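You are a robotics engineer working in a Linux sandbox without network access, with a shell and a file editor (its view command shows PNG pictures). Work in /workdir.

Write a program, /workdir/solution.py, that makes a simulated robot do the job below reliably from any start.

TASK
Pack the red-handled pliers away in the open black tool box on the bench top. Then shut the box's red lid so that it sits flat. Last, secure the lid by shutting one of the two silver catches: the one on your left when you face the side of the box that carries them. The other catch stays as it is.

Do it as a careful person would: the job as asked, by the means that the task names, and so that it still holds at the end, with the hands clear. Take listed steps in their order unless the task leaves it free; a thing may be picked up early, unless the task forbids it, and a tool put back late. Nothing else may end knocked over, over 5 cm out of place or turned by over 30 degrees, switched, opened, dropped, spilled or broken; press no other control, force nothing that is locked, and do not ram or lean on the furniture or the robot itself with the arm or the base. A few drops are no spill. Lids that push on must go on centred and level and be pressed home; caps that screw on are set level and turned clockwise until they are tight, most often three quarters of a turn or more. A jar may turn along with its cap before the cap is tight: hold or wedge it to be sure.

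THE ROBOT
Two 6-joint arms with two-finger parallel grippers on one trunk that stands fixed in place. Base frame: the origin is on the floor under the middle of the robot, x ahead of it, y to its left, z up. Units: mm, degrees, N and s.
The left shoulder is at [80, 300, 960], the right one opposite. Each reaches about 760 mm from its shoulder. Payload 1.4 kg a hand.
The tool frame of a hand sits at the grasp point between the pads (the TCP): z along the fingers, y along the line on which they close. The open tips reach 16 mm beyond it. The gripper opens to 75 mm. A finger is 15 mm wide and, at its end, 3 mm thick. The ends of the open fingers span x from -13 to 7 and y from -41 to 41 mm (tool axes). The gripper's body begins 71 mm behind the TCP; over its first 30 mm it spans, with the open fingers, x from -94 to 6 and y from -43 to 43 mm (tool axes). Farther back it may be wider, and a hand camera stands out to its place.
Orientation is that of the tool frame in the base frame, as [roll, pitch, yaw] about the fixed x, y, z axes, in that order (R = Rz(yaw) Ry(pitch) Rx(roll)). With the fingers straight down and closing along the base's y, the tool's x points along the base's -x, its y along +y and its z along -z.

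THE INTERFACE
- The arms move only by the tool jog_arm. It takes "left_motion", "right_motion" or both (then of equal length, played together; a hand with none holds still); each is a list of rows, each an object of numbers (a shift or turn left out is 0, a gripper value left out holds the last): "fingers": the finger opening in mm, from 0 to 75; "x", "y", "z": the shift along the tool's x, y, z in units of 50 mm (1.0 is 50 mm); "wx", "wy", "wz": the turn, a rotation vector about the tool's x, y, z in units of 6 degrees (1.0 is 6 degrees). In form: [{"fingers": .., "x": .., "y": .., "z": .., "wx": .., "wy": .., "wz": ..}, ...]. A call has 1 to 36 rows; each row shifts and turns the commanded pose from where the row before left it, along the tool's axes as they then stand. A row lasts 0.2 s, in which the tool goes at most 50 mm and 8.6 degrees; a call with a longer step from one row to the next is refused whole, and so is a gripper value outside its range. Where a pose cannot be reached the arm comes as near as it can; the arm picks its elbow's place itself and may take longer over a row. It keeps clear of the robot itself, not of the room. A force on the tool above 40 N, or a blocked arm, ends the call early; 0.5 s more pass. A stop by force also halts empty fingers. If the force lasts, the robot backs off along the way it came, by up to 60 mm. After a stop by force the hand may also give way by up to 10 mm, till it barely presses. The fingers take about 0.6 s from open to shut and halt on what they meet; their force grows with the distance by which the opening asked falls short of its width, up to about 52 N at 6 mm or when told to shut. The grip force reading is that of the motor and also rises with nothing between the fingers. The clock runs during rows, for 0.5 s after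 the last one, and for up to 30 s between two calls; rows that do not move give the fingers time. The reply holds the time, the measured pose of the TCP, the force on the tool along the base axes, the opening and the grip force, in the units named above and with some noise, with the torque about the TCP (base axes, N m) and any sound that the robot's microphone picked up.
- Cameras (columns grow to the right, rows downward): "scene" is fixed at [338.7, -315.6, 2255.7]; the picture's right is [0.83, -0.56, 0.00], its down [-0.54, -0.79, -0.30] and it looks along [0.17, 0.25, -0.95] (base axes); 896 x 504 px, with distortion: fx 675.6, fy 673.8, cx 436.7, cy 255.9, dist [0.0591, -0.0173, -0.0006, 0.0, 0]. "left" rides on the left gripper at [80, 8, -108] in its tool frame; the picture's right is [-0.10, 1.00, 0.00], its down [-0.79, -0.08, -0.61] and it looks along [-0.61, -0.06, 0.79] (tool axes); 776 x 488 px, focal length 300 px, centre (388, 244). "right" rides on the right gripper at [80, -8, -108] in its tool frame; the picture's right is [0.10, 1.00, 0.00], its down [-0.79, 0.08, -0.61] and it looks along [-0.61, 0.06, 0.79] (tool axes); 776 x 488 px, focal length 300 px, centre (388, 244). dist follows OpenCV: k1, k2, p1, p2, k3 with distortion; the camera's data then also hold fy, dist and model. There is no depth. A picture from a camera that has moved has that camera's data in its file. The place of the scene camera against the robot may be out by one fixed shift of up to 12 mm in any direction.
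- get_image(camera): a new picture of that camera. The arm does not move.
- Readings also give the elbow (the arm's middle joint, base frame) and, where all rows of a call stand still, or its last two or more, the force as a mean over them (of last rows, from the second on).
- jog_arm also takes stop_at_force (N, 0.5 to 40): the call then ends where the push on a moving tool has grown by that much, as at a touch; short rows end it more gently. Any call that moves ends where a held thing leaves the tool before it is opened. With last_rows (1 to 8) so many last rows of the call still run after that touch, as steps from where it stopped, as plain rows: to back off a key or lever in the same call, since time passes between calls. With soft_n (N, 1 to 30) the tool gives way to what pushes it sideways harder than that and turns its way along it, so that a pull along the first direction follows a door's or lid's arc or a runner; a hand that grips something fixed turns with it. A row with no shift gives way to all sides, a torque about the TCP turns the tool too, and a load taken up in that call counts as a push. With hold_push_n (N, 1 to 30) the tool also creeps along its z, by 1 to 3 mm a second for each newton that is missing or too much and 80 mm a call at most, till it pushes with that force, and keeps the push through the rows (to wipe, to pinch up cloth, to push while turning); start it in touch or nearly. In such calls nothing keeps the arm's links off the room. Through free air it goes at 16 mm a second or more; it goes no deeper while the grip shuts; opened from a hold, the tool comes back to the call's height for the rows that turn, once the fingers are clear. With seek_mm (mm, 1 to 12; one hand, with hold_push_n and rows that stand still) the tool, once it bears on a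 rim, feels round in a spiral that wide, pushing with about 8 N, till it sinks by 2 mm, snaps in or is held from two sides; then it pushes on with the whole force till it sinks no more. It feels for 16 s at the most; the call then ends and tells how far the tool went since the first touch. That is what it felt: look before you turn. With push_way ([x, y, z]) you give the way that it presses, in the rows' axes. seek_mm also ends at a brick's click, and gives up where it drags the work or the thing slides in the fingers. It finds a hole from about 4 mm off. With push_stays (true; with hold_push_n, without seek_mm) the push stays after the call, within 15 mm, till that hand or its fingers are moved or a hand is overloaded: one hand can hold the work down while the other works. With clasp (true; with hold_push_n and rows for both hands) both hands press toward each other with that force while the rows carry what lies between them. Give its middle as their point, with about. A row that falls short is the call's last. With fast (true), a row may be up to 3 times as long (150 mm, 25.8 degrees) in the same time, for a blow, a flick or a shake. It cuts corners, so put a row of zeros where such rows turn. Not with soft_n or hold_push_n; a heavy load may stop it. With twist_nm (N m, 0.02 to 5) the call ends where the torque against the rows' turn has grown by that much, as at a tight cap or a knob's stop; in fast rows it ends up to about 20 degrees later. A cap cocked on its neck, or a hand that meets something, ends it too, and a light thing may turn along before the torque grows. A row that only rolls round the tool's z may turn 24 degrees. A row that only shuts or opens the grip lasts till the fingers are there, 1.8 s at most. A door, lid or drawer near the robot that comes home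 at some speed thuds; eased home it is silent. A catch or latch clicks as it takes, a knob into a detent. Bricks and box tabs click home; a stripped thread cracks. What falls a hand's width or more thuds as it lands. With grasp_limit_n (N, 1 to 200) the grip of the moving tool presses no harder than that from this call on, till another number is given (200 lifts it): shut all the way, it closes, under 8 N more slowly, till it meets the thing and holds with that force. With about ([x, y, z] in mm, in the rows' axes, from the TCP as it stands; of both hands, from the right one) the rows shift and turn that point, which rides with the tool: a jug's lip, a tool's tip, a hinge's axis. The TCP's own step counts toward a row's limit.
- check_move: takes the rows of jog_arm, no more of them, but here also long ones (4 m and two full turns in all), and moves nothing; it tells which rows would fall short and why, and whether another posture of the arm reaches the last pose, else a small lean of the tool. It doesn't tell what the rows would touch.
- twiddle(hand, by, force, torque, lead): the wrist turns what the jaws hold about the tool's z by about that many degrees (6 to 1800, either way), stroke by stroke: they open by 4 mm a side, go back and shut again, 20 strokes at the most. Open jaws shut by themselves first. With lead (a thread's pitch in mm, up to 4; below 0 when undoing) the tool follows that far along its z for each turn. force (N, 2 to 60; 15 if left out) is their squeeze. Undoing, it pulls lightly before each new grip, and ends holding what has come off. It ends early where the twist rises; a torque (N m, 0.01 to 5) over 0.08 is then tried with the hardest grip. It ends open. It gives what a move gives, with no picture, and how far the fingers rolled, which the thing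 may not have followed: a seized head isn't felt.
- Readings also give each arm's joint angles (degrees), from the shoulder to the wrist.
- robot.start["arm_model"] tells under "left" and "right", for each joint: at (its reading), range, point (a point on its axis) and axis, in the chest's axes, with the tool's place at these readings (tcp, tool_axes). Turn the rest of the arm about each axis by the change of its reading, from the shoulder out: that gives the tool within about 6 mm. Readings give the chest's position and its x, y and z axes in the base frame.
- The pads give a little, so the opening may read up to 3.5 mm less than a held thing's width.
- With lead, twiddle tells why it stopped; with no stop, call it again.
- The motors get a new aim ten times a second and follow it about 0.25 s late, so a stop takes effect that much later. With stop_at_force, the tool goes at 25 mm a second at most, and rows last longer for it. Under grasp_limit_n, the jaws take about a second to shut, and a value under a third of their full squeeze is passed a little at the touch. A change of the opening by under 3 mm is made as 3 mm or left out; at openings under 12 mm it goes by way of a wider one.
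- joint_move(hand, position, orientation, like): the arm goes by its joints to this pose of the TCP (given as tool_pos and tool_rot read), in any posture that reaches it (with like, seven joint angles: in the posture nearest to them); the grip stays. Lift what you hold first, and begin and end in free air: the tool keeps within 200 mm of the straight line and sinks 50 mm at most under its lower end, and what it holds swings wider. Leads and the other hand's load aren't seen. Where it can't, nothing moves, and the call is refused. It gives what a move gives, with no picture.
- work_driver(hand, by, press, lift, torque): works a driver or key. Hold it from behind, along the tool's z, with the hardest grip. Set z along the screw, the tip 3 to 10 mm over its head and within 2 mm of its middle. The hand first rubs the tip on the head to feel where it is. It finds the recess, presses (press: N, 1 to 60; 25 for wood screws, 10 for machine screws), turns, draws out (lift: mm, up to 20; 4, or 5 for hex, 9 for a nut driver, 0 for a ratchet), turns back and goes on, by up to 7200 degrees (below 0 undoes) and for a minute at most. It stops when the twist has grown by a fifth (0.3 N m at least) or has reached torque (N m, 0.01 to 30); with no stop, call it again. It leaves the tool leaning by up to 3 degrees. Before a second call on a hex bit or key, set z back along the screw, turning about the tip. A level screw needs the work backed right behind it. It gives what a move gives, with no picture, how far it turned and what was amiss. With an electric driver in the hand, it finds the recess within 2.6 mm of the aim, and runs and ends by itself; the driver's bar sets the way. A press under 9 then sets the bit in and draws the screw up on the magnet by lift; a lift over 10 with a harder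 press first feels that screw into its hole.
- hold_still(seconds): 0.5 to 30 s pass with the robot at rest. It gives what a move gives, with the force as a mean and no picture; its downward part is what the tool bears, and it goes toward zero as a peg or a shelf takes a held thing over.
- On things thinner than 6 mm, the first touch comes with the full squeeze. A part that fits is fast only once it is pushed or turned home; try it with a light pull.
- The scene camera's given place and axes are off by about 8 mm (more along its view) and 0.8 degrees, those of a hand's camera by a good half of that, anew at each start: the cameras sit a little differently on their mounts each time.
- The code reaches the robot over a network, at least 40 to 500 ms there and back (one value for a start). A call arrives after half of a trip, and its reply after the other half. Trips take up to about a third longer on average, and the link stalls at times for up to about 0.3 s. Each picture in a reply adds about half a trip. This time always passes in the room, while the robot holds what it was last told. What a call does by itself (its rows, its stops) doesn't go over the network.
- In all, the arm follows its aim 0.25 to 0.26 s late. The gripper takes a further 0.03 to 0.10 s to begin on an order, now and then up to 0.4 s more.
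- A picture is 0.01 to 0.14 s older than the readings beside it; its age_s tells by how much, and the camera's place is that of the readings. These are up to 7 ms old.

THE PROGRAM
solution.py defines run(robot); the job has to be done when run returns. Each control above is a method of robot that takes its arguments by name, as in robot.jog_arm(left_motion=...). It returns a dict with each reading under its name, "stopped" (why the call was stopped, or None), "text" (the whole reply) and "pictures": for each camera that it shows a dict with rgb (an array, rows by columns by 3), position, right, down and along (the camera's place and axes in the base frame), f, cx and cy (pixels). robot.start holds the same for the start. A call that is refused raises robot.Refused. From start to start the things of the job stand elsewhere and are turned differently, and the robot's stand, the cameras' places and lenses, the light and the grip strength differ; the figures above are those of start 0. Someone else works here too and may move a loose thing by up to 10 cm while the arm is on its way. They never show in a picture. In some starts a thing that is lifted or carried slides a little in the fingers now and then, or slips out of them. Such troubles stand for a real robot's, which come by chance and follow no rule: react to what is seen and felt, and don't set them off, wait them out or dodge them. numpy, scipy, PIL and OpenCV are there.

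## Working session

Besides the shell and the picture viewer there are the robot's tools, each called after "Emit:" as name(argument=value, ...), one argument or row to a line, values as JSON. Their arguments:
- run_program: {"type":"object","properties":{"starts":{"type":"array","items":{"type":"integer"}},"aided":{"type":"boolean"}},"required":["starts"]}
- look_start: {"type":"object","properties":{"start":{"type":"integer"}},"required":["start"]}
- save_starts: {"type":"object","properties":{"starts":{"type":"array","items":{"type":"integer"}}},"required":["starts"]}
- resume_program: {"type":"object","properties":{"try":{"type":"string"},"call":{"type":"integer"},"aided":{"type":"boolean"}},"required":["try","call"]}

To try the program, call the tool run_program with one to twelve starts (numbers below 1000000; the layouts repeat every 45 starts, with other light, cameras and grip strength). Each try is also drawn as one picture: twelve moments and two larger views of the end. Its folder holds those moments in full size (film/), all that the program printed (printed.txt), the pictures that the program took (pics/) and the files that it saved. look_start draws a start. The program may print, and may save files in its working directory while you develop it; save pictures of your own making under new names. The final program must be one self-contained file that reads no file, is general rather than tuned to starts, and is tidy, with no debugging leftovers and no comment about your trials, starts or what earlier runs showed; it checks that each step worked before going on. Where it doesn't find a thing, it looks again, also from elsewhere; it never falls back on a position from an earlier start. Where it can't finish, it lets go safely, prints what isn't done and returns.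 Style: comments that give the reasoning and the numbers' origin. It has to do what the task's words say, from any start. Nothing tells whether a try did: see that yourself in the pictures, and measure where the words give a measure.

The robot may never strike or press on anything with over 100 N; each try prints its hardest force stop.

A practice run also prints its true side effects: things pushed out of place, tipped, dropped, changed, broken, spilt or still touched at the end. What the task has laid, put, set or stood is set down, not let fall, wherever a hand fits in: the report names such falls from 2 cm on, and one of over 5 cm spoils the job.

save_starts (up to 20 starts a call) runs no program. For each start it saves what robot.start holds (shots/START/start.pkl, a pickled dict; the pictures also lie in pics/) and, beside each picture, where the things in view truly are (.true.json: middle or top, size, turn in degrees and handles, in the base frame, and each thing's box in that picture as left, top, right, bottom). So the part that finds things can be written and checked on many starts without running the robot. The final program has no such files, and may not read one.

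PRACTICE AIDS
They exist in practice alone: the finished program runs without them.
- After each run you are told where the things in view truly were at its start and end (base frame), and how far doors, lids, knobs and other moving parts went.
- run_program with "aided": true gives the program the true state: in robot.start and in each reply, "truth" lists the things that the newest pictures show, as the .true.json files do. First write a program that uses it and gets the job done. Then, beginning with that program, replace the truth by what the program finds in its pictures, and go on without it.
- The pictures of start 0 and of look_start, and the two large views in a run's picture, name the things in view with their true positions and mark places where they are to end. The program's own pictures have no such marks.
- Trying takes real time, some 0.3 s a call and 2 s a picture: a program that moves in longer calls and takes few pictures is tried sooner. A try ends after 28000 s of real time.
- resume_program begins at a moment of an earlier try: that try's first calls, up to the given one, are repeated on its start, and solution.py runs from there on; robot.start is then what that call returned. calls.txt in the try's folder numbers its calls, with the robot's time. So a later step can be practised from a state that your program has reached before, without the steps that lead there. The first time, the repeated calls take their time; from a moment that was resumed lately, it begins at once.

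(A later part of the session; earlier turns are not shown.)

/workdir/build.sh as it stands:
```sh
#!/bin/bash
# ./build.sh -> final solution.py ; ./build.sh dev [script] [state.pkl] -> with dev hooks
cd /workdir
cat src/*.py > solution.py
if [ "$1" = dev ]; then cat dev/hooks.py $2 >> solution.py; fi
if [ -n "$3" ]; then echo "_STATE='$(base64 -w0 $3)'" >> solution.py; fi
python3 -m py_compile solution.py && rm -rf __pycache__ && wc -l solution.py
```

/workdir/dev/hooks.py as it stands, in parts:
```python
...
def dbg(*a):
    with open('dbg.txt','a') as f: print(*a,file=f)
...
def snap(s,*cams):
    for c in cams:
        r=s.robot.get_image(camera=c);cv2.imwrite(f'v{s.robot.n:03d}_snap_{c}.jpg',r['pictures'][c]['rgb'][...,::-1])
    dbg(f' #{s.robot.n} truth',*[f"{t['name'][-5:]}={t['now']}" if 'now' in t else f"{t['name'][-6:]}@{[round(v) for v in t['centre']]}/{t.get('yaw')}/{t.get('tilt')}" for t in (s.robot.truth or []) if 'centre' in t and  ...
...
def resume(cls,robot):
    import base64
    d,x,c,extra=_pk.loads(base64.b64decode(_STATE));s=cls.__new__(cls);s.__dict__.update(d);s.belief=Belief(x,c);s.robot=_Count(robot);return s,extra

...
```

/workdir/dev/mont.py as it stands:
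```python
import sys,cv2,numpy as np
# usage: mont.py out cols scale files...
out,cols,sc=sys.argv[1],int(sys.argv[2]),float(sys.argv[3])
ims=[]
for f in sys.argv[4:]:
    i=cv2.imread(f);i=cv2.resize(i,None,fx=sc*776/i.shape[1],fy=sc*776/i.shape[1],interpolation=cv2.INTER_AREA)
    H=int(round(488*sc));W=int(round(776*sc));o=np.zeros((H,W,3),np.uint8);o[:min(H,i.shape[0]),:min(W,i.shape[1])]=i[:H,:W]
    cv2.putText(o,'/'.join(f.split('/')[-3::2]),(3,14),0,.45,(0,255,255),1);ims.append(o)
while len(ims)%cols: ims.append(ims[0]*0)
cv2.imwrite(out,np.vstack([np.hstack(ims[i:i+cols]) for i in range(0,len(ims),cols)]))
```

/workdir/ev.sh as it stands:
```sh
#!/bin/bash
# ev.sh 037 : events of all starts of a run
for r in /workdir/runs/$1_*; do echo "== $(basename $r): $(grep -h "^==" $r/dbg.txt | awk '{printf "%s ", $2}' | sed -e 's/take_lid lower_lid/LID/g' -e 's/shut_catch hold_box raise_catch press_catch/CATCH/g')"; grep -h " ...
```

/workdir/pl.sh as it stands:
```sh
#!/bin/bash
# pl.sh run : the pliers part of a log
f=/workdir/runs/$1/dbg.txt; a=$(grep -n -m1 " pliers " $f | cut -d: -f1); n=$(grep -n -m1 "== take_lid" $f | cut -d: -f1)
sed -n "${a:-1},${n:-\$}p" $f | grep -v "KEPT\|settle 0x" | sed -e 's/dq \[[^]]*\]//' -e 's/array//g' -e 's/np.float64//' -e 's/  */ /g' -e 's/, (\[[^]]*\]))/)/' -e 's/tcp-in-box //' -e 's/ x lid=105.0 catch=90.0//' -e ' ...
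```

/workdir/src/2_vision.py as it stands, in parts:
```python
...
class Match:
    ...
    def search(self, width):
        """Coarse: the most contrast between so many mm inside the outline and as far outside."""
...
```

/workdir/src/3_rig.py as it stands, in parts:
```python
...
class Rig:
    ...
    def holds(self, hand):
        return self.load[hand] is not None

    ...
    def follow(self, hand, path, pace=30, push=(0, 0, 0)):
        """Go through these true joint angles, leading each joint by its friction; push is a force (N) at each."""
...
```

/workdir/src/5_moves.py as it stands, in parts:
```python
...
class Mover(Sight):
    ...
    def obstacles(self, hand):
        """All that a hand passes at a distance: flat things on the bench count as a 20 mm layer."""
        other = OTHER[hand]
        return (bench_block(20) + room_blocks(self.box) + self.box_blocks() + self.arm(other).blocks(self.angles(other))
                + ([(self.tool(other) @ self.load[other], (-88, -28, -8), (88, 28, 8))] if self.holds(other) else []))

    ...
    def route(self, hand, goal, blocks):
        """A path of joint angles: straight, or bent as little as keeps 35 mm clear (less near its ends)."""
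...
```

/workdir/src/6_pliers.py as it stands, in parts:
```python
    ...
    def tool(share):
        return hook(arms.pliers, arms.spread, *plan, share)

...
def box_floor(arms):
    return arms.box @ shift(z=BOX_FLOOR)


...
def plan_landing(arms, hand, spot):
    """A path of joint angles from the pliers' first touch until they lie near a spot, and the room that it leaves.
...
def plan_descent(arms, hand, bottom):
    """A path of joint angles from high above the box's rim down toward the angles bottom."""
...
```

Emit:
run_program(
  starts=[90,91,92,94,96,97,98,109,114,113],
  aided=true,
)

```text
start 90: the program ran to its end; ended at 240 s after 106 calls; force stops 0; side effects: none; picture: runs/055_start90/film.png
truly, at the start (base frame, mm): pliers middle [610.0, -237.0, 868.0], turned -150.0 degrees; tool box top [677.0, -31.0, 863.0], turned 4.0 degrees; tool box lid middle [665.0, 144.0, 1078.0], turned to 105.0 degrees (shut 0.0, open 105.0); tool box left catch middle [575.0, -181.0, 939.0], turned to 90.0 degrees (shut 0.0, open 90.0); rubber mallet middle [600.0, 500.0, 889.0], turned -80.0 degrees; oily hose clamp middle [630.0, -426.0, 866.0], turned 0.0 degrees; oily hose clamp middle [630.0, -556.0, 866.0], turned 0.0 degrees; tool box middle [677.0, -31.0, 921.0], turned 4.0 degrees; steel angle bracket middle [810.0, 283.0, 885.0], turned -70.0 degrees; tool box right catch middle [799.0, -166.0, 939.0], turned to 90.0 degrees (shut 0.0, open 90.0)
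truly, at the end (base frame, mm): tool box lid middle [677.0, -35.0, 1026.0], turned to -0.0 degrees (shut 0.0, open 105.0); tool box left catch middle [574.0, -159.0, 986.0], turned to 0.0 degrees (shut 0.0, open 90.0); rubber mallet middle [600.0, 500.0, 889.0], turned -80.0 degrees; oily hose clamp middle [630.0, -426.0, 866.0], turned 0.0 degrees; oily hose clamp middle [630.0, -556.0, 866.0], turned 0.0 degrees
truly, parts that move: tool box lid turns from 0 (shut) to 105 (open) degrees: 105 at the start, -0 to 105 on the way, -0 at the end; tool box left catch turns from 0 (shut) to 90 (open) degrees: 90 at the start, -0 to 90 on the way, 0 at the end; tool box right catch turns from 0 (shut) to 90 (open) degrees: 90 at the start, 90 to 90 on the way, 90 at the end

start 91: the program ran to its end; ended at 448 s after 181 calls; force stops 0; side effects: none; picture: runs/055_start91/film.png
truly, at the start (base frame, mm): pliers middle [684.0, -76.0, 868.0], turned 1.0 degrees; tool box top [708.0, 163.0, 863.0], turned 2.0 degrees; tool box lid middle [701.0, 338.0, 1078.0], turned to 105.0 degrees (shut 0.0, open 105.0); tool box left catch middle [602.0, 15.0, 939.0], turned to 90.0 degrees (shut 0.0, open 90.0); oily hose clamp middle [630.0, -376.0, 866.0], turned 0.0 degrees; oily hose clamp middle [630.0, -506.0, 866.0], turned 0.0 degrees; rubber mallet middle [600.0, 550.0, 889.0], turned -80.0 degrees; tool box middle [708.0, 163.0, 921.0], turned 2.0 degrees
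truly, at the end (base frame, mm): tool box lid middle [708.0, 159.0, 1026.0], turned to -0.0 degrees (shut 0.0, open 105.0); tool box left catch middle [601.0, 38.0, 986.0], turned to 0.0 degrees (shut 0.0, open 90.0); rubber mallet middle [600.0, 550.0, 889.0], turned -80.0 degrees; oily hose clamp middle [630.0, -376.0, 866.0], turned 0.0 degrees; oily hose clamp middle [630.0, -506.0, 866.0], turned 0.0 degrees; greasy bearing middle [550.0, -650.0, 866.0], turned 0.0 degrees
truly, parts that move: tool box lid turns from 0 (shut) to 105 (open) degrees: 105 at the start, -0 to 105 on the way, -0 at the end; tool box left catch turns from 0 (shut) to 90 (open) degrees: 90 at the start, -0 to 90 on the way, 0 at the end; tool box right catch turns from 0 (shut) to 90 (open) degrees: 90 at the start, 90 to 90 on the way, 90 at the end; ultrasonic bath timer knob turns from 0 (shut) to 270 (open) degrees: 0 at the start, 0 to 0 on the way, 0 at the end; ultrasonic bath power button slides from 0 (shut) to 2 (open) mm: -0 at the start, -0 to -0 on the way, -0 at the end

start 92: the program ran to its end; ended at 278 s after 114 calls; force stops 0; side effects: none; picture: runs/055_start92/film.png
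truly, at the start (base frame, mm): pliers middle [691.0, -287.0, 868.0], turned -6.0 degrees; tool box top [692.0, -43.0, 863.0], turned 10.0 degrees; tool box lid middle [663.0, 130.0, 1078.0], turned to 105.0 degrees (shut 0.0, open 105.0); tool box left catch middle [605.0, -203.0, 939.0], turned to 90.0 degrees (shut 0.0, open 90.0); rubber mallet middle [650.0, 350.0, 889.0], turned -80.0 degrees; tool box middle [692.0, -43.0, 921.0], turned 10.0 degrees; oily hose clamp middle [680.0, -576.0, 866.0], turned 0.0 degrees; vice screw bar middle [465.0, 700.0, 906.0], turned to -0.0 degrees (shut 0.0, open 200.0); vice jaw middle [540.0, 700.0, 930.0], slid to -0.0 (shut 0.0, open 80.0)
truly, at the end (base frame, mm): tool box lid middle [693.0, -47.0, 1026.0], turned to -0.0 degrees (shut 0.0, open 105.0); tool box left catch middle [602.0, -180.0, 986.0], turned to 0.0 degrees (shut 0.0, open 90.0); rubber mallet middle [650.0, 350.0, 889.0], turned -80.0 degrees; vice screw bar middle [465.0, 700.0, 906.0], turned to -0.0 degrees (shut 0.0, open 200.0)
truly, parts that move: tool box lid turns from 0 (shut) to 105 (open) degrees: 105 at the start, -0 to 105 on the way, -0 at the end; tool box left catch turns from 0 (shut) to 90 (open) degrees: 90 at the start, -0 to 90 on the way, 0 at the end; vice screw bar turns from 0 (shut) to 200 (open) degrees: -0 at the start, -0 to -0 on the way, -0 at the end; vice jaw slides from 0 (shut) to 80 (open) mm: -0 at the start, -0 to -0 on the way, -0 at the end; tool box right catch turns from 0 (shut) to 90 (open) degrees: 90 at the start, 90 to 90 on the way, 90 at the end

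start 94: the program ran to its end; ended at 347 s after 127 calls; force stops 0; side effects: none; picture: runs/055_start94/film.png
truly, at the start (base frame, mm): pliers middle [736.0, -249.0, 868.0], turned 96.0 degrees; tool box top [660.0, -19.0, 863.0], turned 0.0 degrees; tool box lid middle [660.0, 156.0, 1078.0], turned to 105.0 degrees (shut 0.0, open 105.0); tool box left catch middle [548.0, -162.0, 939.0], turned to 90.0 degrees (shut 0.0, open 90.0); rubber mallet middle [600.0, 300.0, 889.0], turned -80.0 degrees; vice screw bar middle [415.0, 650.0, 906.0], turned to -0.0 degrees (shut 0.0, open 200.0); vice jaw middle [490.0, 650.0, 930.0], slid to -0.0 (shut 0.0, open 80.0); tool box middle [660.0, -19.0, 921.0], turned 0.0 degrees; tool box right catch middle [772.0, -162.0, 939.0], turned to 90.0 degrees (shut 0.0, open 90.0); oily hose clamp middle [630.0, -626.0, 866.0], turned 0.0 degrees; steel angle bracket middle [810.0, 301.0, 885.0], turned -70.0 degrees
truly, at the end (base frame, mm): tool box lid middle [660.0, -23.0, 1026.0], turned to -0.0 degrees (shut 0.0, open 105.0); tool box left catch middle [548.0, -140.0, 986.0], turned to 0.0 degrees (shut 0.0, open 90.0); vice screw bar middle [415.0, 650.0, 906.0], turned to -0.0 degrees (shut 0.0, open 200.0); rubber mallet middle [600.0, 300.0, 889.0], turned -80.0 degrees; vice jaw middle [490.0, 650.0, 930.0], slid to -0.0 (shut 0.0, open 80.0)
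truly, parts that move: tool box lid turns from 0 (shut) to 105 (open) degrees: 105 at the start, -0 to 105 on the way, -0 at the end; tool box left catch turns from 0 (shut) to 90 (open) degrees: 90 at the start, -0 to 90 on the way, 0 at the end; vice screw bar turns from 0 (shut) to 200 (open) degrees: -0 at the start, -0 to -0 on the way, -0 at the end; vice jaw slides from 0 (shut) to 80 (open) mm: -0 at the start, -0 to -0 on the way, -0 at the end; tool box right catch turns from 0 (shut) to 90 (open) degrees: 90 at the start, 90 to 90 on the way, 90 at the end

start 96: the program ran to its end; ended at 364 s after 144 calls; force stops 0; side effects: none; picture: runs/055_start96/film.png
truly, at the start (base frame, mm): pliers middle [634.0, -146.0, 868.0], turned -62.0 degrees; tool box top [720.0, 82.0, 863.0], turned -6.0 degrees; tool box lid middle [738.0, 257.0, 1078.0], turned to 105.0 degrees (shut 0.0, open 105.0); tool box left catch middle [594.0, -49.0, 939.0], turned to 90.0 degrees (shut 0.0, open 90.0); oily hose clamp middle [680.0, -476.0, 866.0], turned 0.0 degrees; rubber mallet middle [650.0, 450.0, 889.0], turned -80.0 degrees; oily hose clamp middle [680.0, -606.0, 866.0], turned 0.0 degrees
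truly, at the end (base frame, mm): tool box lid middle [720.0, 78.0, 1026.0], turned to -0.0 degrees (shut 0.0, open 105.0); tool box left catch middle [596.0, -26.0, 986.0], turned to 0.0 degrees (shut 0.0, open 90.0); rubber mallet middle [650.0, 450.0, 889.0], turned -80.0 degrees
truly, parts that move: tool box lid turns from 0 (shut) to 105 (open) degrees: 105 at the start, -0 to 105 on the way, -0 at the end; tool box left catch turns from 0 (shut) to 90 (open) degrees: 90 at the start, -0 to 90 on the way, 0 at the end; tool box right catch turns from 0 (shut) to 90 (open) degrees: 90 at the start, 90 to 90 on the way, 90 at the end

start 97: the program ran to its end; ended at 275 s after 118 calls; force stops 0; side effects: pliers was dropped, not set down; pliers was let fall 25 cm into its place; picture: runs/055_start97/film.png
truly, at the start (base frame, mm): pliers middle [759.0, -294.0, 868.0], turned 150.0 degrees; tool box top [717.0, 66.0, 863.0], turned -9.0 degrees; tool box lid middle [746.0, 239.0, 1078.0], turned to 105.0 degrees (shut 0.0, open 105.0); tool box left catch middle [583.0, -57.0, 939.0], turned to 90.0 degrees (shut 0.0, open 90.0); rubber mallet middle [600.0, 400.0, 889.0], turned -80.0 degrees; oily hose clamp middle [630.0, -526.0, 866.0], turned 0.0 degrees; tool box middle [717.0, 66.0, 921.0], turned -9.0 degrees; oily hose clamp middle [630.0, -656.0, 866.0], turned 0.0 degrees; vice screw bar middle [415.0, 750.0, 906.0], turned to -0.0 degrees (shut 0.0, open 200.0)
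truly, at the end (base frame, mm): tool box lid middle [716.0, 63.0, 1026.0], turned to -0.0 degrees (shut 0.0, open 105.0); tool box left catch middle [587.0, -34.0, 986.0], turned to 0.0 degrees (shut 0.0, open 90.0); rubber mallet middle [600.0, 400.0, 889.0], turned -80.0 degrees; oily hose clamp middle [630.0, -526.0, 866.0], turned 0.0 degrees; vice screw bar middle [415.0, 750.0, 906.0], turned to -0.0 degrees (shut 0.0, open 200.0)
truly, parts that move: tool box lid turns from 0 (shut) to 105 (open) degrees: 105 at the start, -0 to 105 on the way, -0 at the end; tool box left catch turns from 0 (shut) to 90 (open) degrees: 90 at the start, -0 to 90 on the way, 0 at the end; vice screw bar turns from 0 (shut) to 200 (open) degrees: -0 at the start, -0 to -0 on the way, -0 at the end; vice jaw slides from 0 (shut) to 80 (open) mm: -0 at the start, -0 to -0 on the way, -0 at the end; tool box right catch turns from 0 (shut) to 90 (open) degrees: 90 at the start, 90 to 90 on the way, 90 at the end; ultrasonic bath timer knob turns from 0 (shut) to 270 (open) degrees: 0 at the start, 0 to 0 on the way, 0 at the end

start 98: the program ran to its end; ended at 337 s after 144 calls; force stops 0; side effects: none; picture: runs/055_start98/film.png
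truly, at the start (base frame, mm): pliers middle [748.0, -181.0, 868.0], turned -82.0 degrees; tool box top [697.0, 152.0, 863.0], turned 1.0 degrees; tool box lid middle [693.0, 327.0, 1078.0], turned to 105.0 degrees (shut 0.0, open 105.0); tool box left catch middle [589.0, 6.0, 939.0], turned to 90.0 degrees (shut 0.0, open 90.0); oily hose clamp middle [680.0, -426.0, 866.0], turned 0.0 degrees; rubber mallet middle [650.0, 500.0, 889.0], turned -80.0 degrees; oily hose clamp middle [680.0, -556.0, 866.0], turned 0.0 degrees; tool box middle [697.0, 152.0, 921.0], turned 1.0 degrees; greasy bearing middle [600.0, -700.0, 866.0], turned 0.0 degrees
truly, at the end (base frame, mm): tool box lid middle [697.0, 148.0, 1026.0], turned to -0.0 degrees (shut 0.0, open 105.0); tool box left catch middle [588.0, 29.0, 986.0], turned to 0.0 degrees (shut 0.0, open 90.0); rubber mallet middle [650.0, 500.0, 889.0], turned -80.0 degrees; oily hose clamp middle [680.0, -426.0, 866.0], turned 0.0 degrees
truly, parts that move: tool box lid turns from 0 (shut) to 105 (open) degrees: 105 at the start, -0 to 105 on the way, -0 at the end; tool box left catch turns from 0 (shut) to 90 (open) degrees: 90 at the start, -0 to 90 on the way, 0 at the end; tool box right catch turns from 0 (shut) to 90 (open) degrees: 90 at the start, 90 to 90 on the way, 90 at the end; ultrasonic bath timer knob turns from 0 (shut) to 270 (open) degrees: 0 at the start, 0 to 0 on the way, 0 at the end

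start 109: the program ran to its end; ended at 343 s after 142 calls; force stops 0; side effects: none; picture: runs/055_start109/film.png
truly, at the start (base frame, mm): pliers middle [759.0, -187.0, 868.0], turned 122.0 degrees; tool box top [682.0, 131.0, 863.0], turned 22.0 degrees; tool box lid middle [617.0, 294.0, 1078.0], turned to 105.0 degrees (shut 0.0, open 105.0); tool box left catch middle [630.0, -43.0, 939.0], turned to 90.0 degrees (shut 0.0, open 90.0); oily hose clamp middle [630.0, -376.0, 866.0], turned 0.0 degrees; oily hose clamp middle [630.0, -506.0, 866.0], turned 0.0 degrees; rubber mallet middle [600.0, 550.0, 889.0], turned -80.0 degrees; tool box middle [682.0, 131.0, 921.0], turned 22.0 degrees
truly, at the end (base frame, mm): tool box lid middle [684.0, 127.0, 1026.0], turned to -0.0 degrees (shut 0.0, open 105.0); tool box left catch middle [622.0, -22.0, 986.0], turned to 0.0 degrees (shut 0.0, open 90.0); rubber mallet middle [600.0, 550.0, 889.0], turned -80.0 degrees; oily hose clamp middle [630.0, -376.0, 866.0], turned 0.0 degrees; oily hose clamp middle [630.0, -506.0, 866.0], turned 0.0 degrees; greasy bearing middle [550.0, -650.0, 866.0], turned 0.0 degrees
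truly, parts that move: tool box lid turns from 0 (shut) to 105 (open) degrees: 105 at the start, -0 to 105 on the way, -0 at the end; tool box left catch turns from 0 (shut) to 90 (open) degrees: 90 at the start, -0 to 90 on the way, 0 at the end; tool box right catch turns from 0 (shut) to 90 (open) degrees: 90 at the start, 90 to 90 on the way, 90 at the end; ultrasonic bath timer knob turns from 0 (shut) to 270 (open) degrees: 0 at the start, 0 to 0 on the way, 0 at the end; ultrasonic bath power button slides from 0 (shut) to 2 (open) mm: -0 at the start, -0 to -0 on the way, -0 at the end

start 114: the program ran to its end; ended at 289 s after 112 calls; force stops 0; side effects: none; picture: runs/055_start114/film.png
truly, at the start (base frame, mm): pliers middle [737.0, -442.0, 868.0], turned 87.0 degrees; tool box top [684.0, -38.0, 863.0], turned 5.0 degrees; tool box lid middle [670.0, 137.0, 1078.0], turned to 105.0 degrees (shut 0.0, open 105.0); tool box left catch middle [584.0, -189.0, 939.0], turned to 90.0 degrees (shut 0.0, open 90.0); rubber mallet middle [600.0, 450.0, 889.0], turned -80.0 degrees; greasy bearing middle [550.0, -750.0, 866.0], turned 0.0 degrees; oily hose clamp middle [630.0, -606.0, 866.0], turned 0.0 degrees; oily hose clamp middle [630.0, -476.0, 866.0], turned 0.0 degrees; greasy bearing middle [550.0, -810.0, 866.0], turned 0.0 degrees; tool box middle [684.0, -38.0, 921.0], turned 5.0 degrees
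truly, at the end (base frame, mm): tool box lid middle [684.0, -42.0, 1026.0], turned to -0.0 degrees (shut 0.0, open 105.0); tool box left catch middle [582.0, -167.0, 986.0], turned to 0.0 degrees (shut 0.0, open 90.0); rubber mallet middle [600.0, 450.0, 889.0], turned -80.0 degrees; oily hose clamp middle [630.0, -476.0, 866.0], turned 0.0 degrees
truly, parts that move: tool box lid turns from 0 (shut) to 105 (open) degrees: 105 at the start, -0 to 105 on the way, -0 at the end; tool box left catch turns from 0 (shut) to 90 (open) degrees: 90 at the start, -0 to 90 on the way, 0 at the end; tool box right catch turns from 0 (shut) to 90 (open) degrees: 90 at the start, 90 to 90 on the way, 90 at the end; ultrasonic bath timer knob turns from 0 (shut) to 270 (open) degrees: 0 at the start, 0 to 0 on the way, 0 at the end; ultrasonic bath power button slides from 0 (shut) to 2 (open) mm: -0 at the start, -0 to -0 on the way, -0 at the end; spray bottle trigger turns from 0 (shut) to 20 (open) degrees: -0 at the start, -0 to -0 on the way, -0 at the end

start 113: the program ran to its end; ended at 448 s after 180 calls; force stops 0; side effects: none; picture: runs/055_start113/film.png
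truly, at the start (base frame, mm): pliers middle [746.0, -262.0, 868.0], turned 169.0 degrees; tool box top [679.0, -35.0, 863.0], turned -4.0 degrees; tool box lid middle [691.0, 140.0, 1078.0], turned to 105.0 degrees (shut 0.0, open 105.0); tool box left catch middle [558.0, -170.0, 939.0], turned to 90.0 degrees (shut 0.0, open 90.0); rubber mallet middle [600.0, 500.0, 889.0], turned -80.0 degrees; oily hose clamp middle [630.0, -556.0, 866.0], turned 0.0 degrees; tool box middle [679.0, -35.0, 921.0], turned -4.0 degrees; tool box right catch middle [781.0, -185.0, 939.0], turned to 90.0 degrees (shut 0.0, open 90.0); steel angle bracket middle [810.0, 350.0, 885.0], turned -70.0 degrees
truly, at the end (base frame, mm): tool box lid middle [679.0, -39.0, 1026.0], turned to -0.0 degrees (shut 0.0, open 105.0); tool box left catch middle [560.0, -148.0, 986.0], turned to 0.0 degrees (shut 0.0, open 90.0); rubber mallet middle [600.0, 500.0, 889.0], turned -80.0 degrees; oily hose clamp middle [630.0, -556.0, 866.0], turned 0.0 degrees
truly, parts that move: tool box lid turns from 0 (shut) to 105 (open) degrees: 105 at the start, -0 to 105 on the way, -0 at the end; tool box left catch turns from 0 (shut) to 90 (open) degrees: 90 at the start, -0 to 90 on the way, 0 at the end; tool box right catch turns from 0 (shut) to 90 (open) degrees: 90 at the start, 90 to 90 on the way, 90 at the end; ultrasonic bath timer knob turns from 0 (shut) to 270 (open) degrees: 0 at the start, 0 to 0 on the way, 0 at the end; ultrasonic bath power button slides from 0 (shut) to 2 (open) mm: -0 at the start, -0 to -0 on the way, -0 at the end; spray bottle trigger turns from 0 (shut) to 20 (open) degrees: -0 at the start, -0 to -0 on the way, -0 at the end
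```

```bash
cd /workdir && ./pl.sh 055_start97 200 | grep -v "look right"; ./ev.sh 055 2>/dev/null | cut -c1-200 | head -60
```

```text
 #22 pliers True (88, 92) tries 8 [ 749.2 -314.9 150.1] 1 [([759, -294, 868], 150)]
 #23 t=61 r to [ 652. -270.9 977.9] err [ 0.2 -0.6 2. ] F [-2.4, -0.8, 0.8] w 75 
 #24 pliers True (82, 92) tries 1 [ 751.4 -307.8 149.7] 0 [([759, -294, 868], 150)]
== nudge #24 [-1 60 1 0 40] [ 0. 48. -45.]
 #25 grip right (0,) {} -> 0 34.7
 #26 t=68 r to [ 694.1 -253.5 909.1] err [ 1.1 -1.5 2.9] F [-7.1, -0.8, 0.6] w 0 
 #28 settle 2x err [ 0.3 -1.2 -2.4]
 #29 t=74 r to [ 706. -253.1 872.4] err [0.7 0.6 5.8] F [-8.3, -1.6, 0.2] w 0 
 #30 t=76 r to [ 706.7 -252.5 878.2] err [ 0.8 0.6 -0.8] F [2.3, 0.1, 3.4] w 0 ('push', [0, 0, -2])
 #31 t=79 r to [ 681. -297.2 877.4] err [ 3.8 11.4 -0.4] F [6.6, 4.2, 1.3] w 0 ('push', [-1, -2, -2])
 #32 t=81 r to [ 684.8 -285.7 877. ] err [1.3 1.5 1.2] F [1.2, 1.4, 0.8] w 0 
 #33 t=83 r to [ 674. -285.3 914.5] err [ 0.3 0.1 -6.2] F [3.4, 1.2, -1.2] w 0 
 #34 truth pliers@[754, -293, 868]/174.0/1 ol box@[717, 66, 921]/-9.0/0
 #35 t=87 r to [ 648.2 -279.7 1000.2] err [-0.2 -0.7 4.9] F [1.3, -0.7, 1] w 0 
 #36 pliers True (84, 92) tries 1 [ 750. -307.6 173.6] 0 [([754, -293, 868], 174)]
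== pick_up #36 [ 49. 180. 43. -10.]
 #37 grip right ((50.02475599353055),) {} -> 50.2 0.0
 #38 t=96 r to [ 682.6 -302.9 910.7] err [-1. -2.7 1.6] F [-5.8, 0.3, 1] w 50.2 
 #39 pliers True (75, 92) tries 1 [ 751.2 -306.3 173.6] 0 [([754, -293, 868], 174)]
 #40 t=98 r to [ 683.8 -301.7 910.7] err [-0.6 -1.3 2.1] F [-9.1, -0.7, -0.9] w 50.2 
 #42 settle 2x err [-1. 0.2 -2.3]
 #43 t=103 r to [ 694.9 -300.9 873.1] err [ 1.4 -0. 9.4] F [-8.7, 0.3, 0.6] w 50.2 
 #44 t=104 r to [ 696.2 -300.9 882.5] err [ 0.1 0. -0.3] F [-2, -0.9, 3.2] w 50.2 ('push', [0, 0, -2])
 #45 grip right (0,) {} -> 23.7 54.2
 #46 t=109 r to [ 683.8 -301.7 910.7] err [ -6.5 -0.5 -12.4] F [-4.4, -0.2, -4.1] w 23.7 
 #47 truth pliers@[735, -291, 882]/174.0/3 ol box@[717, 66, 921]/-9.0/0
 plan_landing right -0.7 points 1 steep 1 tilt [53, 53]
== hand_over #47 0 
 #48 grip left (75,) {} -> 75 0.0
 #49 t=118 r to [ 600.6 -282. 972. ] err [ 0.4 -1. 1.3] F [0.3, -1.2, 0.6] w 23.8 
 #50 t=124 l to [ 516. -174.6 1032.3] err [0.5 0.3 2.6] F [-6.2, 8.7, -1.6] w 75 
 #51 see_swing right False best 7 77 as is 3 28 moved [ 0. 0. 0. 0. 0. -0.]
 #52 see_load True 71 89 [71, 68, 68] moved [-0.3 1.6 -0.5 0.2 -0.2 -0.3] pliers at [ 605.3 -226.7 984.3]
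 #53 truth pliers@[610, -220, 974]/-88.0/83 ol box@[717, 66, 921]/-9.0/0
 #54 t=132 l to [ 548.8 -151.5 1015.7] err [0.3 0.5 3. ] F [-0.6, -0.3, 1.4] w 75 
 #55 t=134 l to [ 574.8 -170.8 1003.2] err [-1.4 0.1 2.5] F [-5.9, 5.4, -0.7] w 75 
 #56 t=137 l to [ 601.3 -190.4 991.3] err [-1.4 -0.6 3.9] F [-6, 6.5, 0.1] w 75 
 #57 grip left (0,) {} -> 52.5 54.2
 #58 t=140 l to [ 599.5 -190.3 994. ] err [ 1.2 -0.9 2. ] F [2.8, -4.7, -0.7] w 52.5 
 #59 t=142 r to [ 602.6 -283.5 973.9] err [-0.4 0.3 -0.5] F [-0.2, -0.4, 1.3] w 23.8 
 #60 grip right (75,) {} -> 74.9 0.0
 #61 t=147 r to [ 561.9 -327. 979.1] err [ 0.5 -0. -2.6] F [3.7, -0.9, -1.1] w 74.9 
 #62 t=153 r to [ 270. -340. 1010.] err [-1.2 1.7 0.3] F [-2.7, 0, -1.7] w 74.9 
 #63 truth pliers@[612, -220, 972]/-89.0/84 ol box@[717, 66, 921]/-9.0/0
 plan_landing left 20.9 points 1 steep 9 tilt [49, 49]
== lay_down #63 left 
 plan_landing left 20.9 points 1 steep 9 tilt [49, 49]
 #64 ['left'] STOP/TEXT stopped in row 17 (left hand): the held thing left the tool; the commanded pose is now the measured one []
 #64 t=159 l to [ 678.1 49.1 1115.3] err [ -3.9 -23.5 42.8] F [0.4, -0.6, 0.9] w 0 
 #65 fix_aim left True
 #66 t=162 l to [ 678.1 49.1 1115.3] err [-1.1 -0.8 1.5] F [-7.1, 2.3, -2.8] w 0 
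 #67 truth pliers@[796, 18, 872]/-32.0/179 ol box@[717, 66, 921]/-9.0/0
 #68 t=167 l to [ 539.6 46.1 1088.1] err [-0.2 0.1 -2.3] F [-1.8, 2.6, -1.8] w 0 
 #69 look left True (69, 78) tries 1 box [716.6 60.5 -9.8] moved [-3.5 -2.1 1.7] [-0. -0. 0.1 1.8 -1.1 2. ] [2.1 0.2 1.5]
 #69 pliers True (68, 92) tries 16 [788.4 7.2 327.5] 1 [([796, 18, 872], -32)]
 #70 t=174 l to [ 426.5 176.8 1154.7] err [ 1.2 -1.1 -1.1] F [0.9, -1.4, 2] w 0 
 #71 look left True (144, 160) tries 1 box [715.5 63.7 -9.5] moved [4.3 0.9 1.1] [-0.2 0. 0. 1.8 -0.9 1.8] [4.5 0.8 2.9]
 #72 fit_lid True 105 [(34, 146), (37, 184), (34, 177), (143, 160)] [715.5 63.8 -9.5]
== take_lid #72
== 055_start109: nudge pick_up hand_over lay_down LID CATCH 
   #136 ['left']  stopped in row 5 (left hand): the held thing left the tool []
 #89 pliers True (69, 92) tries 16 [ 619.9  116.7 -179.7] 0 [([635.0, 126.0, 872.0], -179.0)]
== 055_start113: pick_up lay_down nudge nudge nudge pick_up lay_down lay_down LID CATCH 
   #36 ['right']  stopped in row 13 (right hand): the held thing left the tool ['heard: thud']
 #122 pliers True (70, 92) tries 16 [ 719.1  -32.9 -175.2] 0 [([723.0, -12.0, 872.0], -175.0)]
== 055_start114: nudge pick_up lay_down LID CATCH 
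   #50 ['right']  stopped in row 4 (right hand): the held thing left the tool []
   #100 ['left', 'right']  stopped in row 8 (right hand): the arm was blocked ['heard: click']
   #104 ['right']  None ["right hand out of reach, approached as far as the arm can: row 7 (row 7: the arm can't take that pose from this posture; short by 7.0 mm and 0.0
 #55 pliers True (61, 92) tries 16 [ 710.9  -13.4 -165. ] 1 [([716.0, -1.0, 872.0], -164.0)]
== 055_start90: pick_up lay_down LID CATCH 
   #98 ['right']  stopped in row 5 (left hand): the held thing left the tool []
 #52 pliers True (65, 92) tries 16 [ 705.9  -18.2 -158. ] 0 [([710.0, -4.0, 872.0], -157.0)]
== 055_start91: nudge pick_up hand_over lay_down nudge pick_up hand_over lay_down LID CATCH 
   #65 ['left']  stopped in row 11 (left hand): the held thing left the tool ['heard: thud']
   #175 ['left']  stopped in row 5 (left hand): the held thing left the tool []
 #132 pliers True (69, 92) tries 16 [718.6 138.2 337.4] 0 [([721.0, 146.0, 872.0], -22.0)]
== 055_start92: nudge pick_up lay_down LID CATCH 
 #66 pliers True (61, 92) tries 16 [703.3  -1.  349.1] 0 [([700.0, -23.0, 872.0], -12.0)]
== 055_start94: nudge nudge pick_up lay_down LID CATCH 
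   #121 ['left']  stopped in row 3 (left hand): the held thing left the tool []
 #76 pliers True (58, 92) tries 16 [674.3   1.2  18.7] 0 [([693.0, -12.0, 872.0], 18.0)]
== 055_start96: nudge pick_up hand_over hand_over lay_down LID CATCH 
   #134 ['left', 'right']  stopped in row 8 (right hand): the arm was blocked ['heard: click']
 #90 pliers True (64, 92) tries 16 [739.3  60.  329.6] 0 [([725.0, 52.0, 872.0], -30.0)]
== 055_start97: nudge pick_up hand_over lay_down LID CATCH 
   #64 ['left']  stopped in row 17 (left hand): the held thing left the tool []
 #69 pliers True (68, 92) tries 16 [788.4   7.2 327.5] 1 [([796.0, 18.0, 872.0], -32.0)]
== 055_start98: nudge nudge pick_up hand_over lay_down LID CATCH 
   #138 ['left']  stopped in row 5 (left hand): the held thing left the tool []
 #95 pliers True (70, 92) tries 16 [733.6 129.7 164.5] 0 [([733.0, 150.0, 872.0], 166.0)]
```

```bash
cd /workdir && python3 - <<'EOF'
import glob,re
for f in sorted(glob.glob('runs/0[345]*/dbg.txt')):
    L=open(f).read().split('\n');phase=''
    for i,l in enumerate(L):
        if l.startswith('=='): phase=l.split()[1]
        if 'left the tool' in l and phase in('pick_up','hand_over','lay_down') :
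            nxt=L[i+1];w=re.search(r' w ([\d.]+)',nxt)
            if not w or float(w.group(1))>9: continue
            tr=next((x for x in L[i+1:] if 'truth pliers' in x),'')
            pl=re.search(r'pliers@(\S+ \S+ \S+)',tr)
            print(f[5:-8],phase,re.search(r'#\d+',l).group(0),re.search(r'row \d+ \(\w+',l).group(0),'thud' if 'thud' in l else '-',re.sub(r'dq.*| +',' ',nxt[nxt.find(' to '):])[:60],'->',pl and pl.group(1))
EOF
ls runs/055_start97; cat runs/055_start97/printed.txt
```

```text
033_start0 pick_up #32 row 10 (right -  to [ 545.6 -296.9 909.7] err [5.8 0.5 8.8]   -> [603, -239, 868]/-148.0/1
033_start0 pick_up #44 row 10 (right -  to [ 540.5 -299.2 909.7] err [2.8 1.2 6.2]   -> [589, -239, 868]/-146.0/1
034_start16 pick_up #39 row 11 (right -  to [ 513.4 -370.1 911.5] err [ 9.1 -0.9 10.2]   -> [563, -378, 868]/-4.0/1
034_start19 hand_over #51 row 12 (right -  to [ 542.9 -163.5 1081.2] err [100.6 -2.4 -41.9]   -> [664, -141, 868]/176.0/1
036_start15 pick_up #33 row 11 (right -  to [ 625.6 -288.7 911.2] err [ 8.3 2.9 10.4]   -> [666, -212, 868]/-119.0/1
038_start19 lay_down #65 row 8 (left thud  to [667.8 119.9 920.9] err [ 13.3 -8.1 118.9]   -> [690, 114, 872]/-164.0/179
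038_start2 lay_down #45 row 6 (right -  to [ 686.4 -23.1 1058.2] err [ -0.8 -258. -26.4]   -> [683, -334, 868]/5.0/179
038_start3 lay_down #70 row 18 (left thud  to [648.4 139.3 904.4] err [ 7.4 -1.3 52.5]   -> [708, 113, 872]/146.0/1
040_start45 pick_up #34 row 10 (right -  to [ 550.4 -289.7 910.7] err [ 5.2 2.7 11.3]   -> [599, -238, 868]/-150.0/1
040_start59 hand_over #42 row 6 (right -  to [ 591.4 -79.1 1081.6] err [ 62.9 -106.3 -121.3]   -> [601, -217, 868]/-63.0/1
040_start69 pick_up #46 row 12 (right -  to [ 653.7 -394. 910.9] err [ 5.2 -1.4 8.6]   -> [715, -419, 868]/145.0/1
042_start70 pick_up #38 row 10 (right -  to [ 471.2 -175.3 912.5] err [7.1 1.4 5.1]   -> [548, -164, 868]/178.0/1
043_start48 hand_over #51 row 4 (right -  to [ 677.2 -134.7 996.2] err [ -13.7 -199.5 -50.6]   -> [611, -380, 868]/23.0/1
043_start59 pick_up #38 row 9 (right -  to [ 587.3 -196.8 912.4] err [ 3.3 -1.1 -0.2]   -> [578, -243, 868]/-64.0/1
046_start3 hand_over #35 row 18 (right thud  to [ 587.3 -158.6 973.2] err [ 18.6 -52.5 46.5]   -> [683, -221, 868]/90.0/1
049_start54 lay_down #34 row 4 (right -  to [ 636.8 64.9 1118.6] err [ -8.3 -312. -171.8]   -> [606, -257, 868]/-108.0/1
049_start55 pick_up #45 row 11 (right -  to [ 636.8 -285.9 912.5] err [5.6 0.7 9.4]   -> [689, -317, 868]/-25.0/1
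049_start60 pick_up #36 row 11 (right -  to [ 627.9 -279.2 912.2] err [3.3 3.2 5.9]   -> [661, -211, 868]/-123.0/1
049_start60 lay_down #51 row 3 (right -  to [ 667. -24.5 1138.3] err [ -21.1 -262.9 -171.8]   -> [657, -228, 868]/-126.0/1
050_start64 hand_over #50 row 8 (right -  to [ 540.4 -167.2 1100.8] err [ 113.3 -14.6 -126.1]   -> [696, -173, 868]/-177.0/1
050_start64 lay_down #95 row 7 (left -  to [661.1 121.6 910.3] err [ 7.4 -3.2 19.1]   -> [637, 130, 872]/-175.0/179
055_start113 lay_down #36 row 13 (right thud  to [ 640.1 -58.2 1137.2] err [ 45.9 -192.8 54.9]   -> [707, -403, 868]/114.0/1
055_start114 lay_down #50 row 4 (right -  to [ 660.7 -40.7 1040.2] err [-3.4 3. 50.6]   -> [716, -1, 872]/-164.0/1
055_start91 lay_down #65 row 11 (left thud  to [ 674.9 152.6 1134.4] err [ -27.4 -157. 6.8]   -> [670, -129, 868]/-107.0/179
055_start97 lay_down #64 row 17 (left -  to [ 678.1 49.1 1115.3] err [ -3.9 -23.5 42.8]   -> [796, 18, 872]/-32.0/179
calls.txt
dbg.txt
film
film.png
pics
printed.txt
solution.py
state_24.pkl
state_36.pkl
state_47.pkl
state_63.pkl
state_72.pkl
v001_scene.jpg
v004_scene.jpg
v008_left.jpg
v010_left.jpg
v012_left.jpg
v016_right.jpg
v018_right.jpg
v020_right.jpg
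v022_pliers.jpg
v022_scene.jpg
v024_pliers.jpg
v024_right.jpg
v034_snap_scene.jpg
v036_pliers.jpg
v036_right.jpg
v039_pliers.jpg
v039_right.jpg
v047_snap_scene.jpg
v051_swing.jpg
v052_load.jpg
v053_snap_scene.jpg
v063_snap_scene.jpg
v067_snap_scene.jpg
v069_left.jpg
v069_pliers.jpg
v071_left.jpg
v072_lid.jpg
v075_left.jpg
v080_snap_scene.jpg
v086_snap_scene.jpg
v088_left.jpg
v089_lid.jpg
v092_left.jpg
v095_snap_scene.jpg
v099_right.jpg
v103_snap_scene.jpg
v111_snap_scene.jpg
v112_snap_scene.jpg
```

```bash
cd /workdir && cat > dev/x71.py <<'EOF'
def run(robot):
    arms,_=resume(Mover,robot);arms.reading=robot.start
    snap(arms,'left','scene')
    landing=plan_landing(arms,'left',box_floor(arms))[0];descent=plan_descent(arms,'left',landing[0])
    path=arms.route('left',descent[0],arms.obstacles('left'))
    for a in range(1,21,4):
        arms.follow('left',path[a:a+4],25);snap(arms,'left')
        T=arms.tool('left');dbg('   gravity in tool',-T[2,:3],'tool',T[:3,3])
        if not arms.holds('left'): break
EOF
./build.sh dev dev/x71.py runs/055_start97/state_63.pkl
```

```text
1998 solution.py
```

Emit:
resume_program(
  try="055_start97",
  call=63,
  aided=true,
)

```text
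start 97: the program ran to its end; ended at 166 s after 12 calls; force stops 0; side effects: pliers is still touched; pliers/arm is still touched; picture: runs/056_start97/film.png
truly, at the start (base frame, mm): pliers middle [759.0, -294.0, 868.0], turned 150.0 degrees; tool box top [717.0, 66.0, 863.0], turned -9.0 degrees; tool box lid middle [746.0, 239.0, 1078.0], turned to 105.0 degrees (shut 0.0, open 105.0); tool box left catch middle [583.0, -57.0, 939.0], turned to 90.0 degrees (shut 0.0, open 90.0); rubber mallet middle [600.0, 400.0, 889.0], turned -80.0 degrees; oily hose clamp middle [630.0, -526.0, 866.0], turned 0.0 degrees; tool box middle [717.0, 66.0, 921.0], turned -9.0 degrees; oily hose clamp middle [630.0, -656.0, 866.0], turned 0.0 degrees; vice screw bar middle [415.0, 750.0, 906.0], turned to -0.0 degrees (shut 0.0, open 200.0)
truly, at the end (base frame, mm): pliers middle [704.0, 27.0, 1121.0], turned -33.0 degrees; tool box lid middle [746.0, 239.0, 1078.0], turned to 105.0 degrees (shut 0.0, open 105.0); tool box left catch middle [583.0, -57.0, 939.0], turned to 90.0 degrees (shut 0.0, open 90.0); tool box middle [717.0, 66.0, 921.0], turned -9.0 degrees; tool box right catch middle [804.0, -93.0, 939.0], turned to 90.0 degrees (shut 0.0, open 90.0); rubber mallet middle [600.0, 400.0, 889.0], turned -80.0 degrees; solenoid valve middle [979.0, 22.0, 891.0], turned -91.0 degrees; solenoid valve middle [982.0, 148.0, 891.0], turned -89.0 degrees; solenoid valve middle [1030.0, 23.0, 891.0], turned -90.0 degrees; solenoid valve middle [1029.0, 148.0, 891.0], turned -92.0 degrees; oily hose clamp middle [630.0, -526.0, 866.0], turned 0.0 degrees; parts tray middle [1030.0, 100.0, 870.0], turned -90.0 degrees
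truly, parts that move: tool box lid turns from 0 (shut) to 105 (open) degrees: 105 at the start, 105 to 105 on the way, 105 at the end; tool box left catch turns from 0 (shut) to 90 (open) degrees: 90 at the start, 90 to 90 on the way, 90 at the end; vice screw bar turns from 0 (shut) to 200 (open) degrees: -0 at the start, -0 to -0 on the way, -0 at the end; vice jaw slides from 0 (shut) to 80 (open) mm: -0 at the start, -0 to -0 on the way, -0 at the end; tool box right catch turns from 0 (shut) to 90 (open) degrees: 90 at the start, 90 to 90 on the way, 90 at the end; ultrasonic bath timer knob turns from 0 (shut) to 270 (open) degrees: 0 at the start, 0 to 0 on the way, 0 at the end
```

```bash
cd /workdir && sed -e 's/dq \[[^]]*\]//' -e 's/  */ /g' runs/056_start97/dbg.txt | cut -c1-150; python3 dev/mont.py /tmp/m.png 3 0.6 runs/055_start97/v052_load.jpg runs/056_start97/v*_snap_left.jpg | tail -1; ls runs/056_start97/
```

```text
 #2 truth pliers@[612, -220, 972]/-89.0/84 x lid=105.0 catch=90.0 ol box@[717, 66, 921]/-9.0/0
 plan_landing left 20.9 points 1 steep 9 tilt [49, 49]
 #3 t=158 l to [ 637.5 -101.2 1080.6] err [ 0.6 -1.6 -7.5] F [6.3, -6.2, -0.7] w 52.5 
 #4 truth pliers@[655, -133, 1056]/-75.0/77 x lid=105.0 catch=90.0 ol box@[717, 66, 921]/-9.0/0
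 gravity in tool [ 0.3 -0.9 0.3] tool [ 638.1 -102.8 1073.1]
 #5 t=160 l to [ 649.5 -47.9 1126.5] err [ -0.5 -2.4 -12.5] F [0.5, 0.2, -3.1] w 52.0 
 #6 truth pliers@[669, -80, 1107]/-64.0/71 x lid=105.0 catch=90.0 ol box@[717, 66, 921]/-9.0/0
 gravity in tool [ 0.6 -0.8 0.2] tool [ 649. -50.3 1114. ]
 #7 t=162 l to [ 657.3 -20.2 1144.3] err [ 0.9 -1.9 -12.7] F [6.4, -4.3, -0.2] w 52.0 
 #8 truth pliers@[681, -49, 1133]/-52.0/60 x lid=105.0 catch=90.0 ol box@[717, 66, 921]/-9.0/0
 gravity in tool [ 0.8 -0.5 0.2] tool [ 658.2 -22.1 1131.7]
 #9 t=164 l to [ 667.3 4.1 1140.2] err [ 1. -1.2 -8.7] F [-0.6, -1.2, -3.6] w 51.7 
 #10 truth pliers@[693, -20, 1137]/-38.0/51 x lid=105.0 catch=90.0 ol box@[717, 66, 921]/-9.0/0
 gravity in tool [ 0.9 -0.3 0.2] tool [ 668.4 2.8 1131.5]
 #11 t=166 l to [ 678.1 49.1 1115.3] err [-0.4 -0.7 1.7] F [-7.4, 2.5, -5.2] w 51.7 
 #12 truth pliers@[704, 27, 1121]/-33.0/44 x lid=105.0 catch=90.0 ol box@[717, 66, 921]/-9.0/0
 gravity in tool [ 0.9 -0.2 0.3] tool [ 677.7 48.4 1117. ]
calls.txt
dbg.txt
film
film.png
pics
printed.txt
solution.py
v001_snap_left.jpg
v002_snap_scene.jpg
v004_snap_left.jpg
v006_snap_left.jpg
v008_snap_left.jpg
v010_snap_left.jpg
v012_snap_left.jpg
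```

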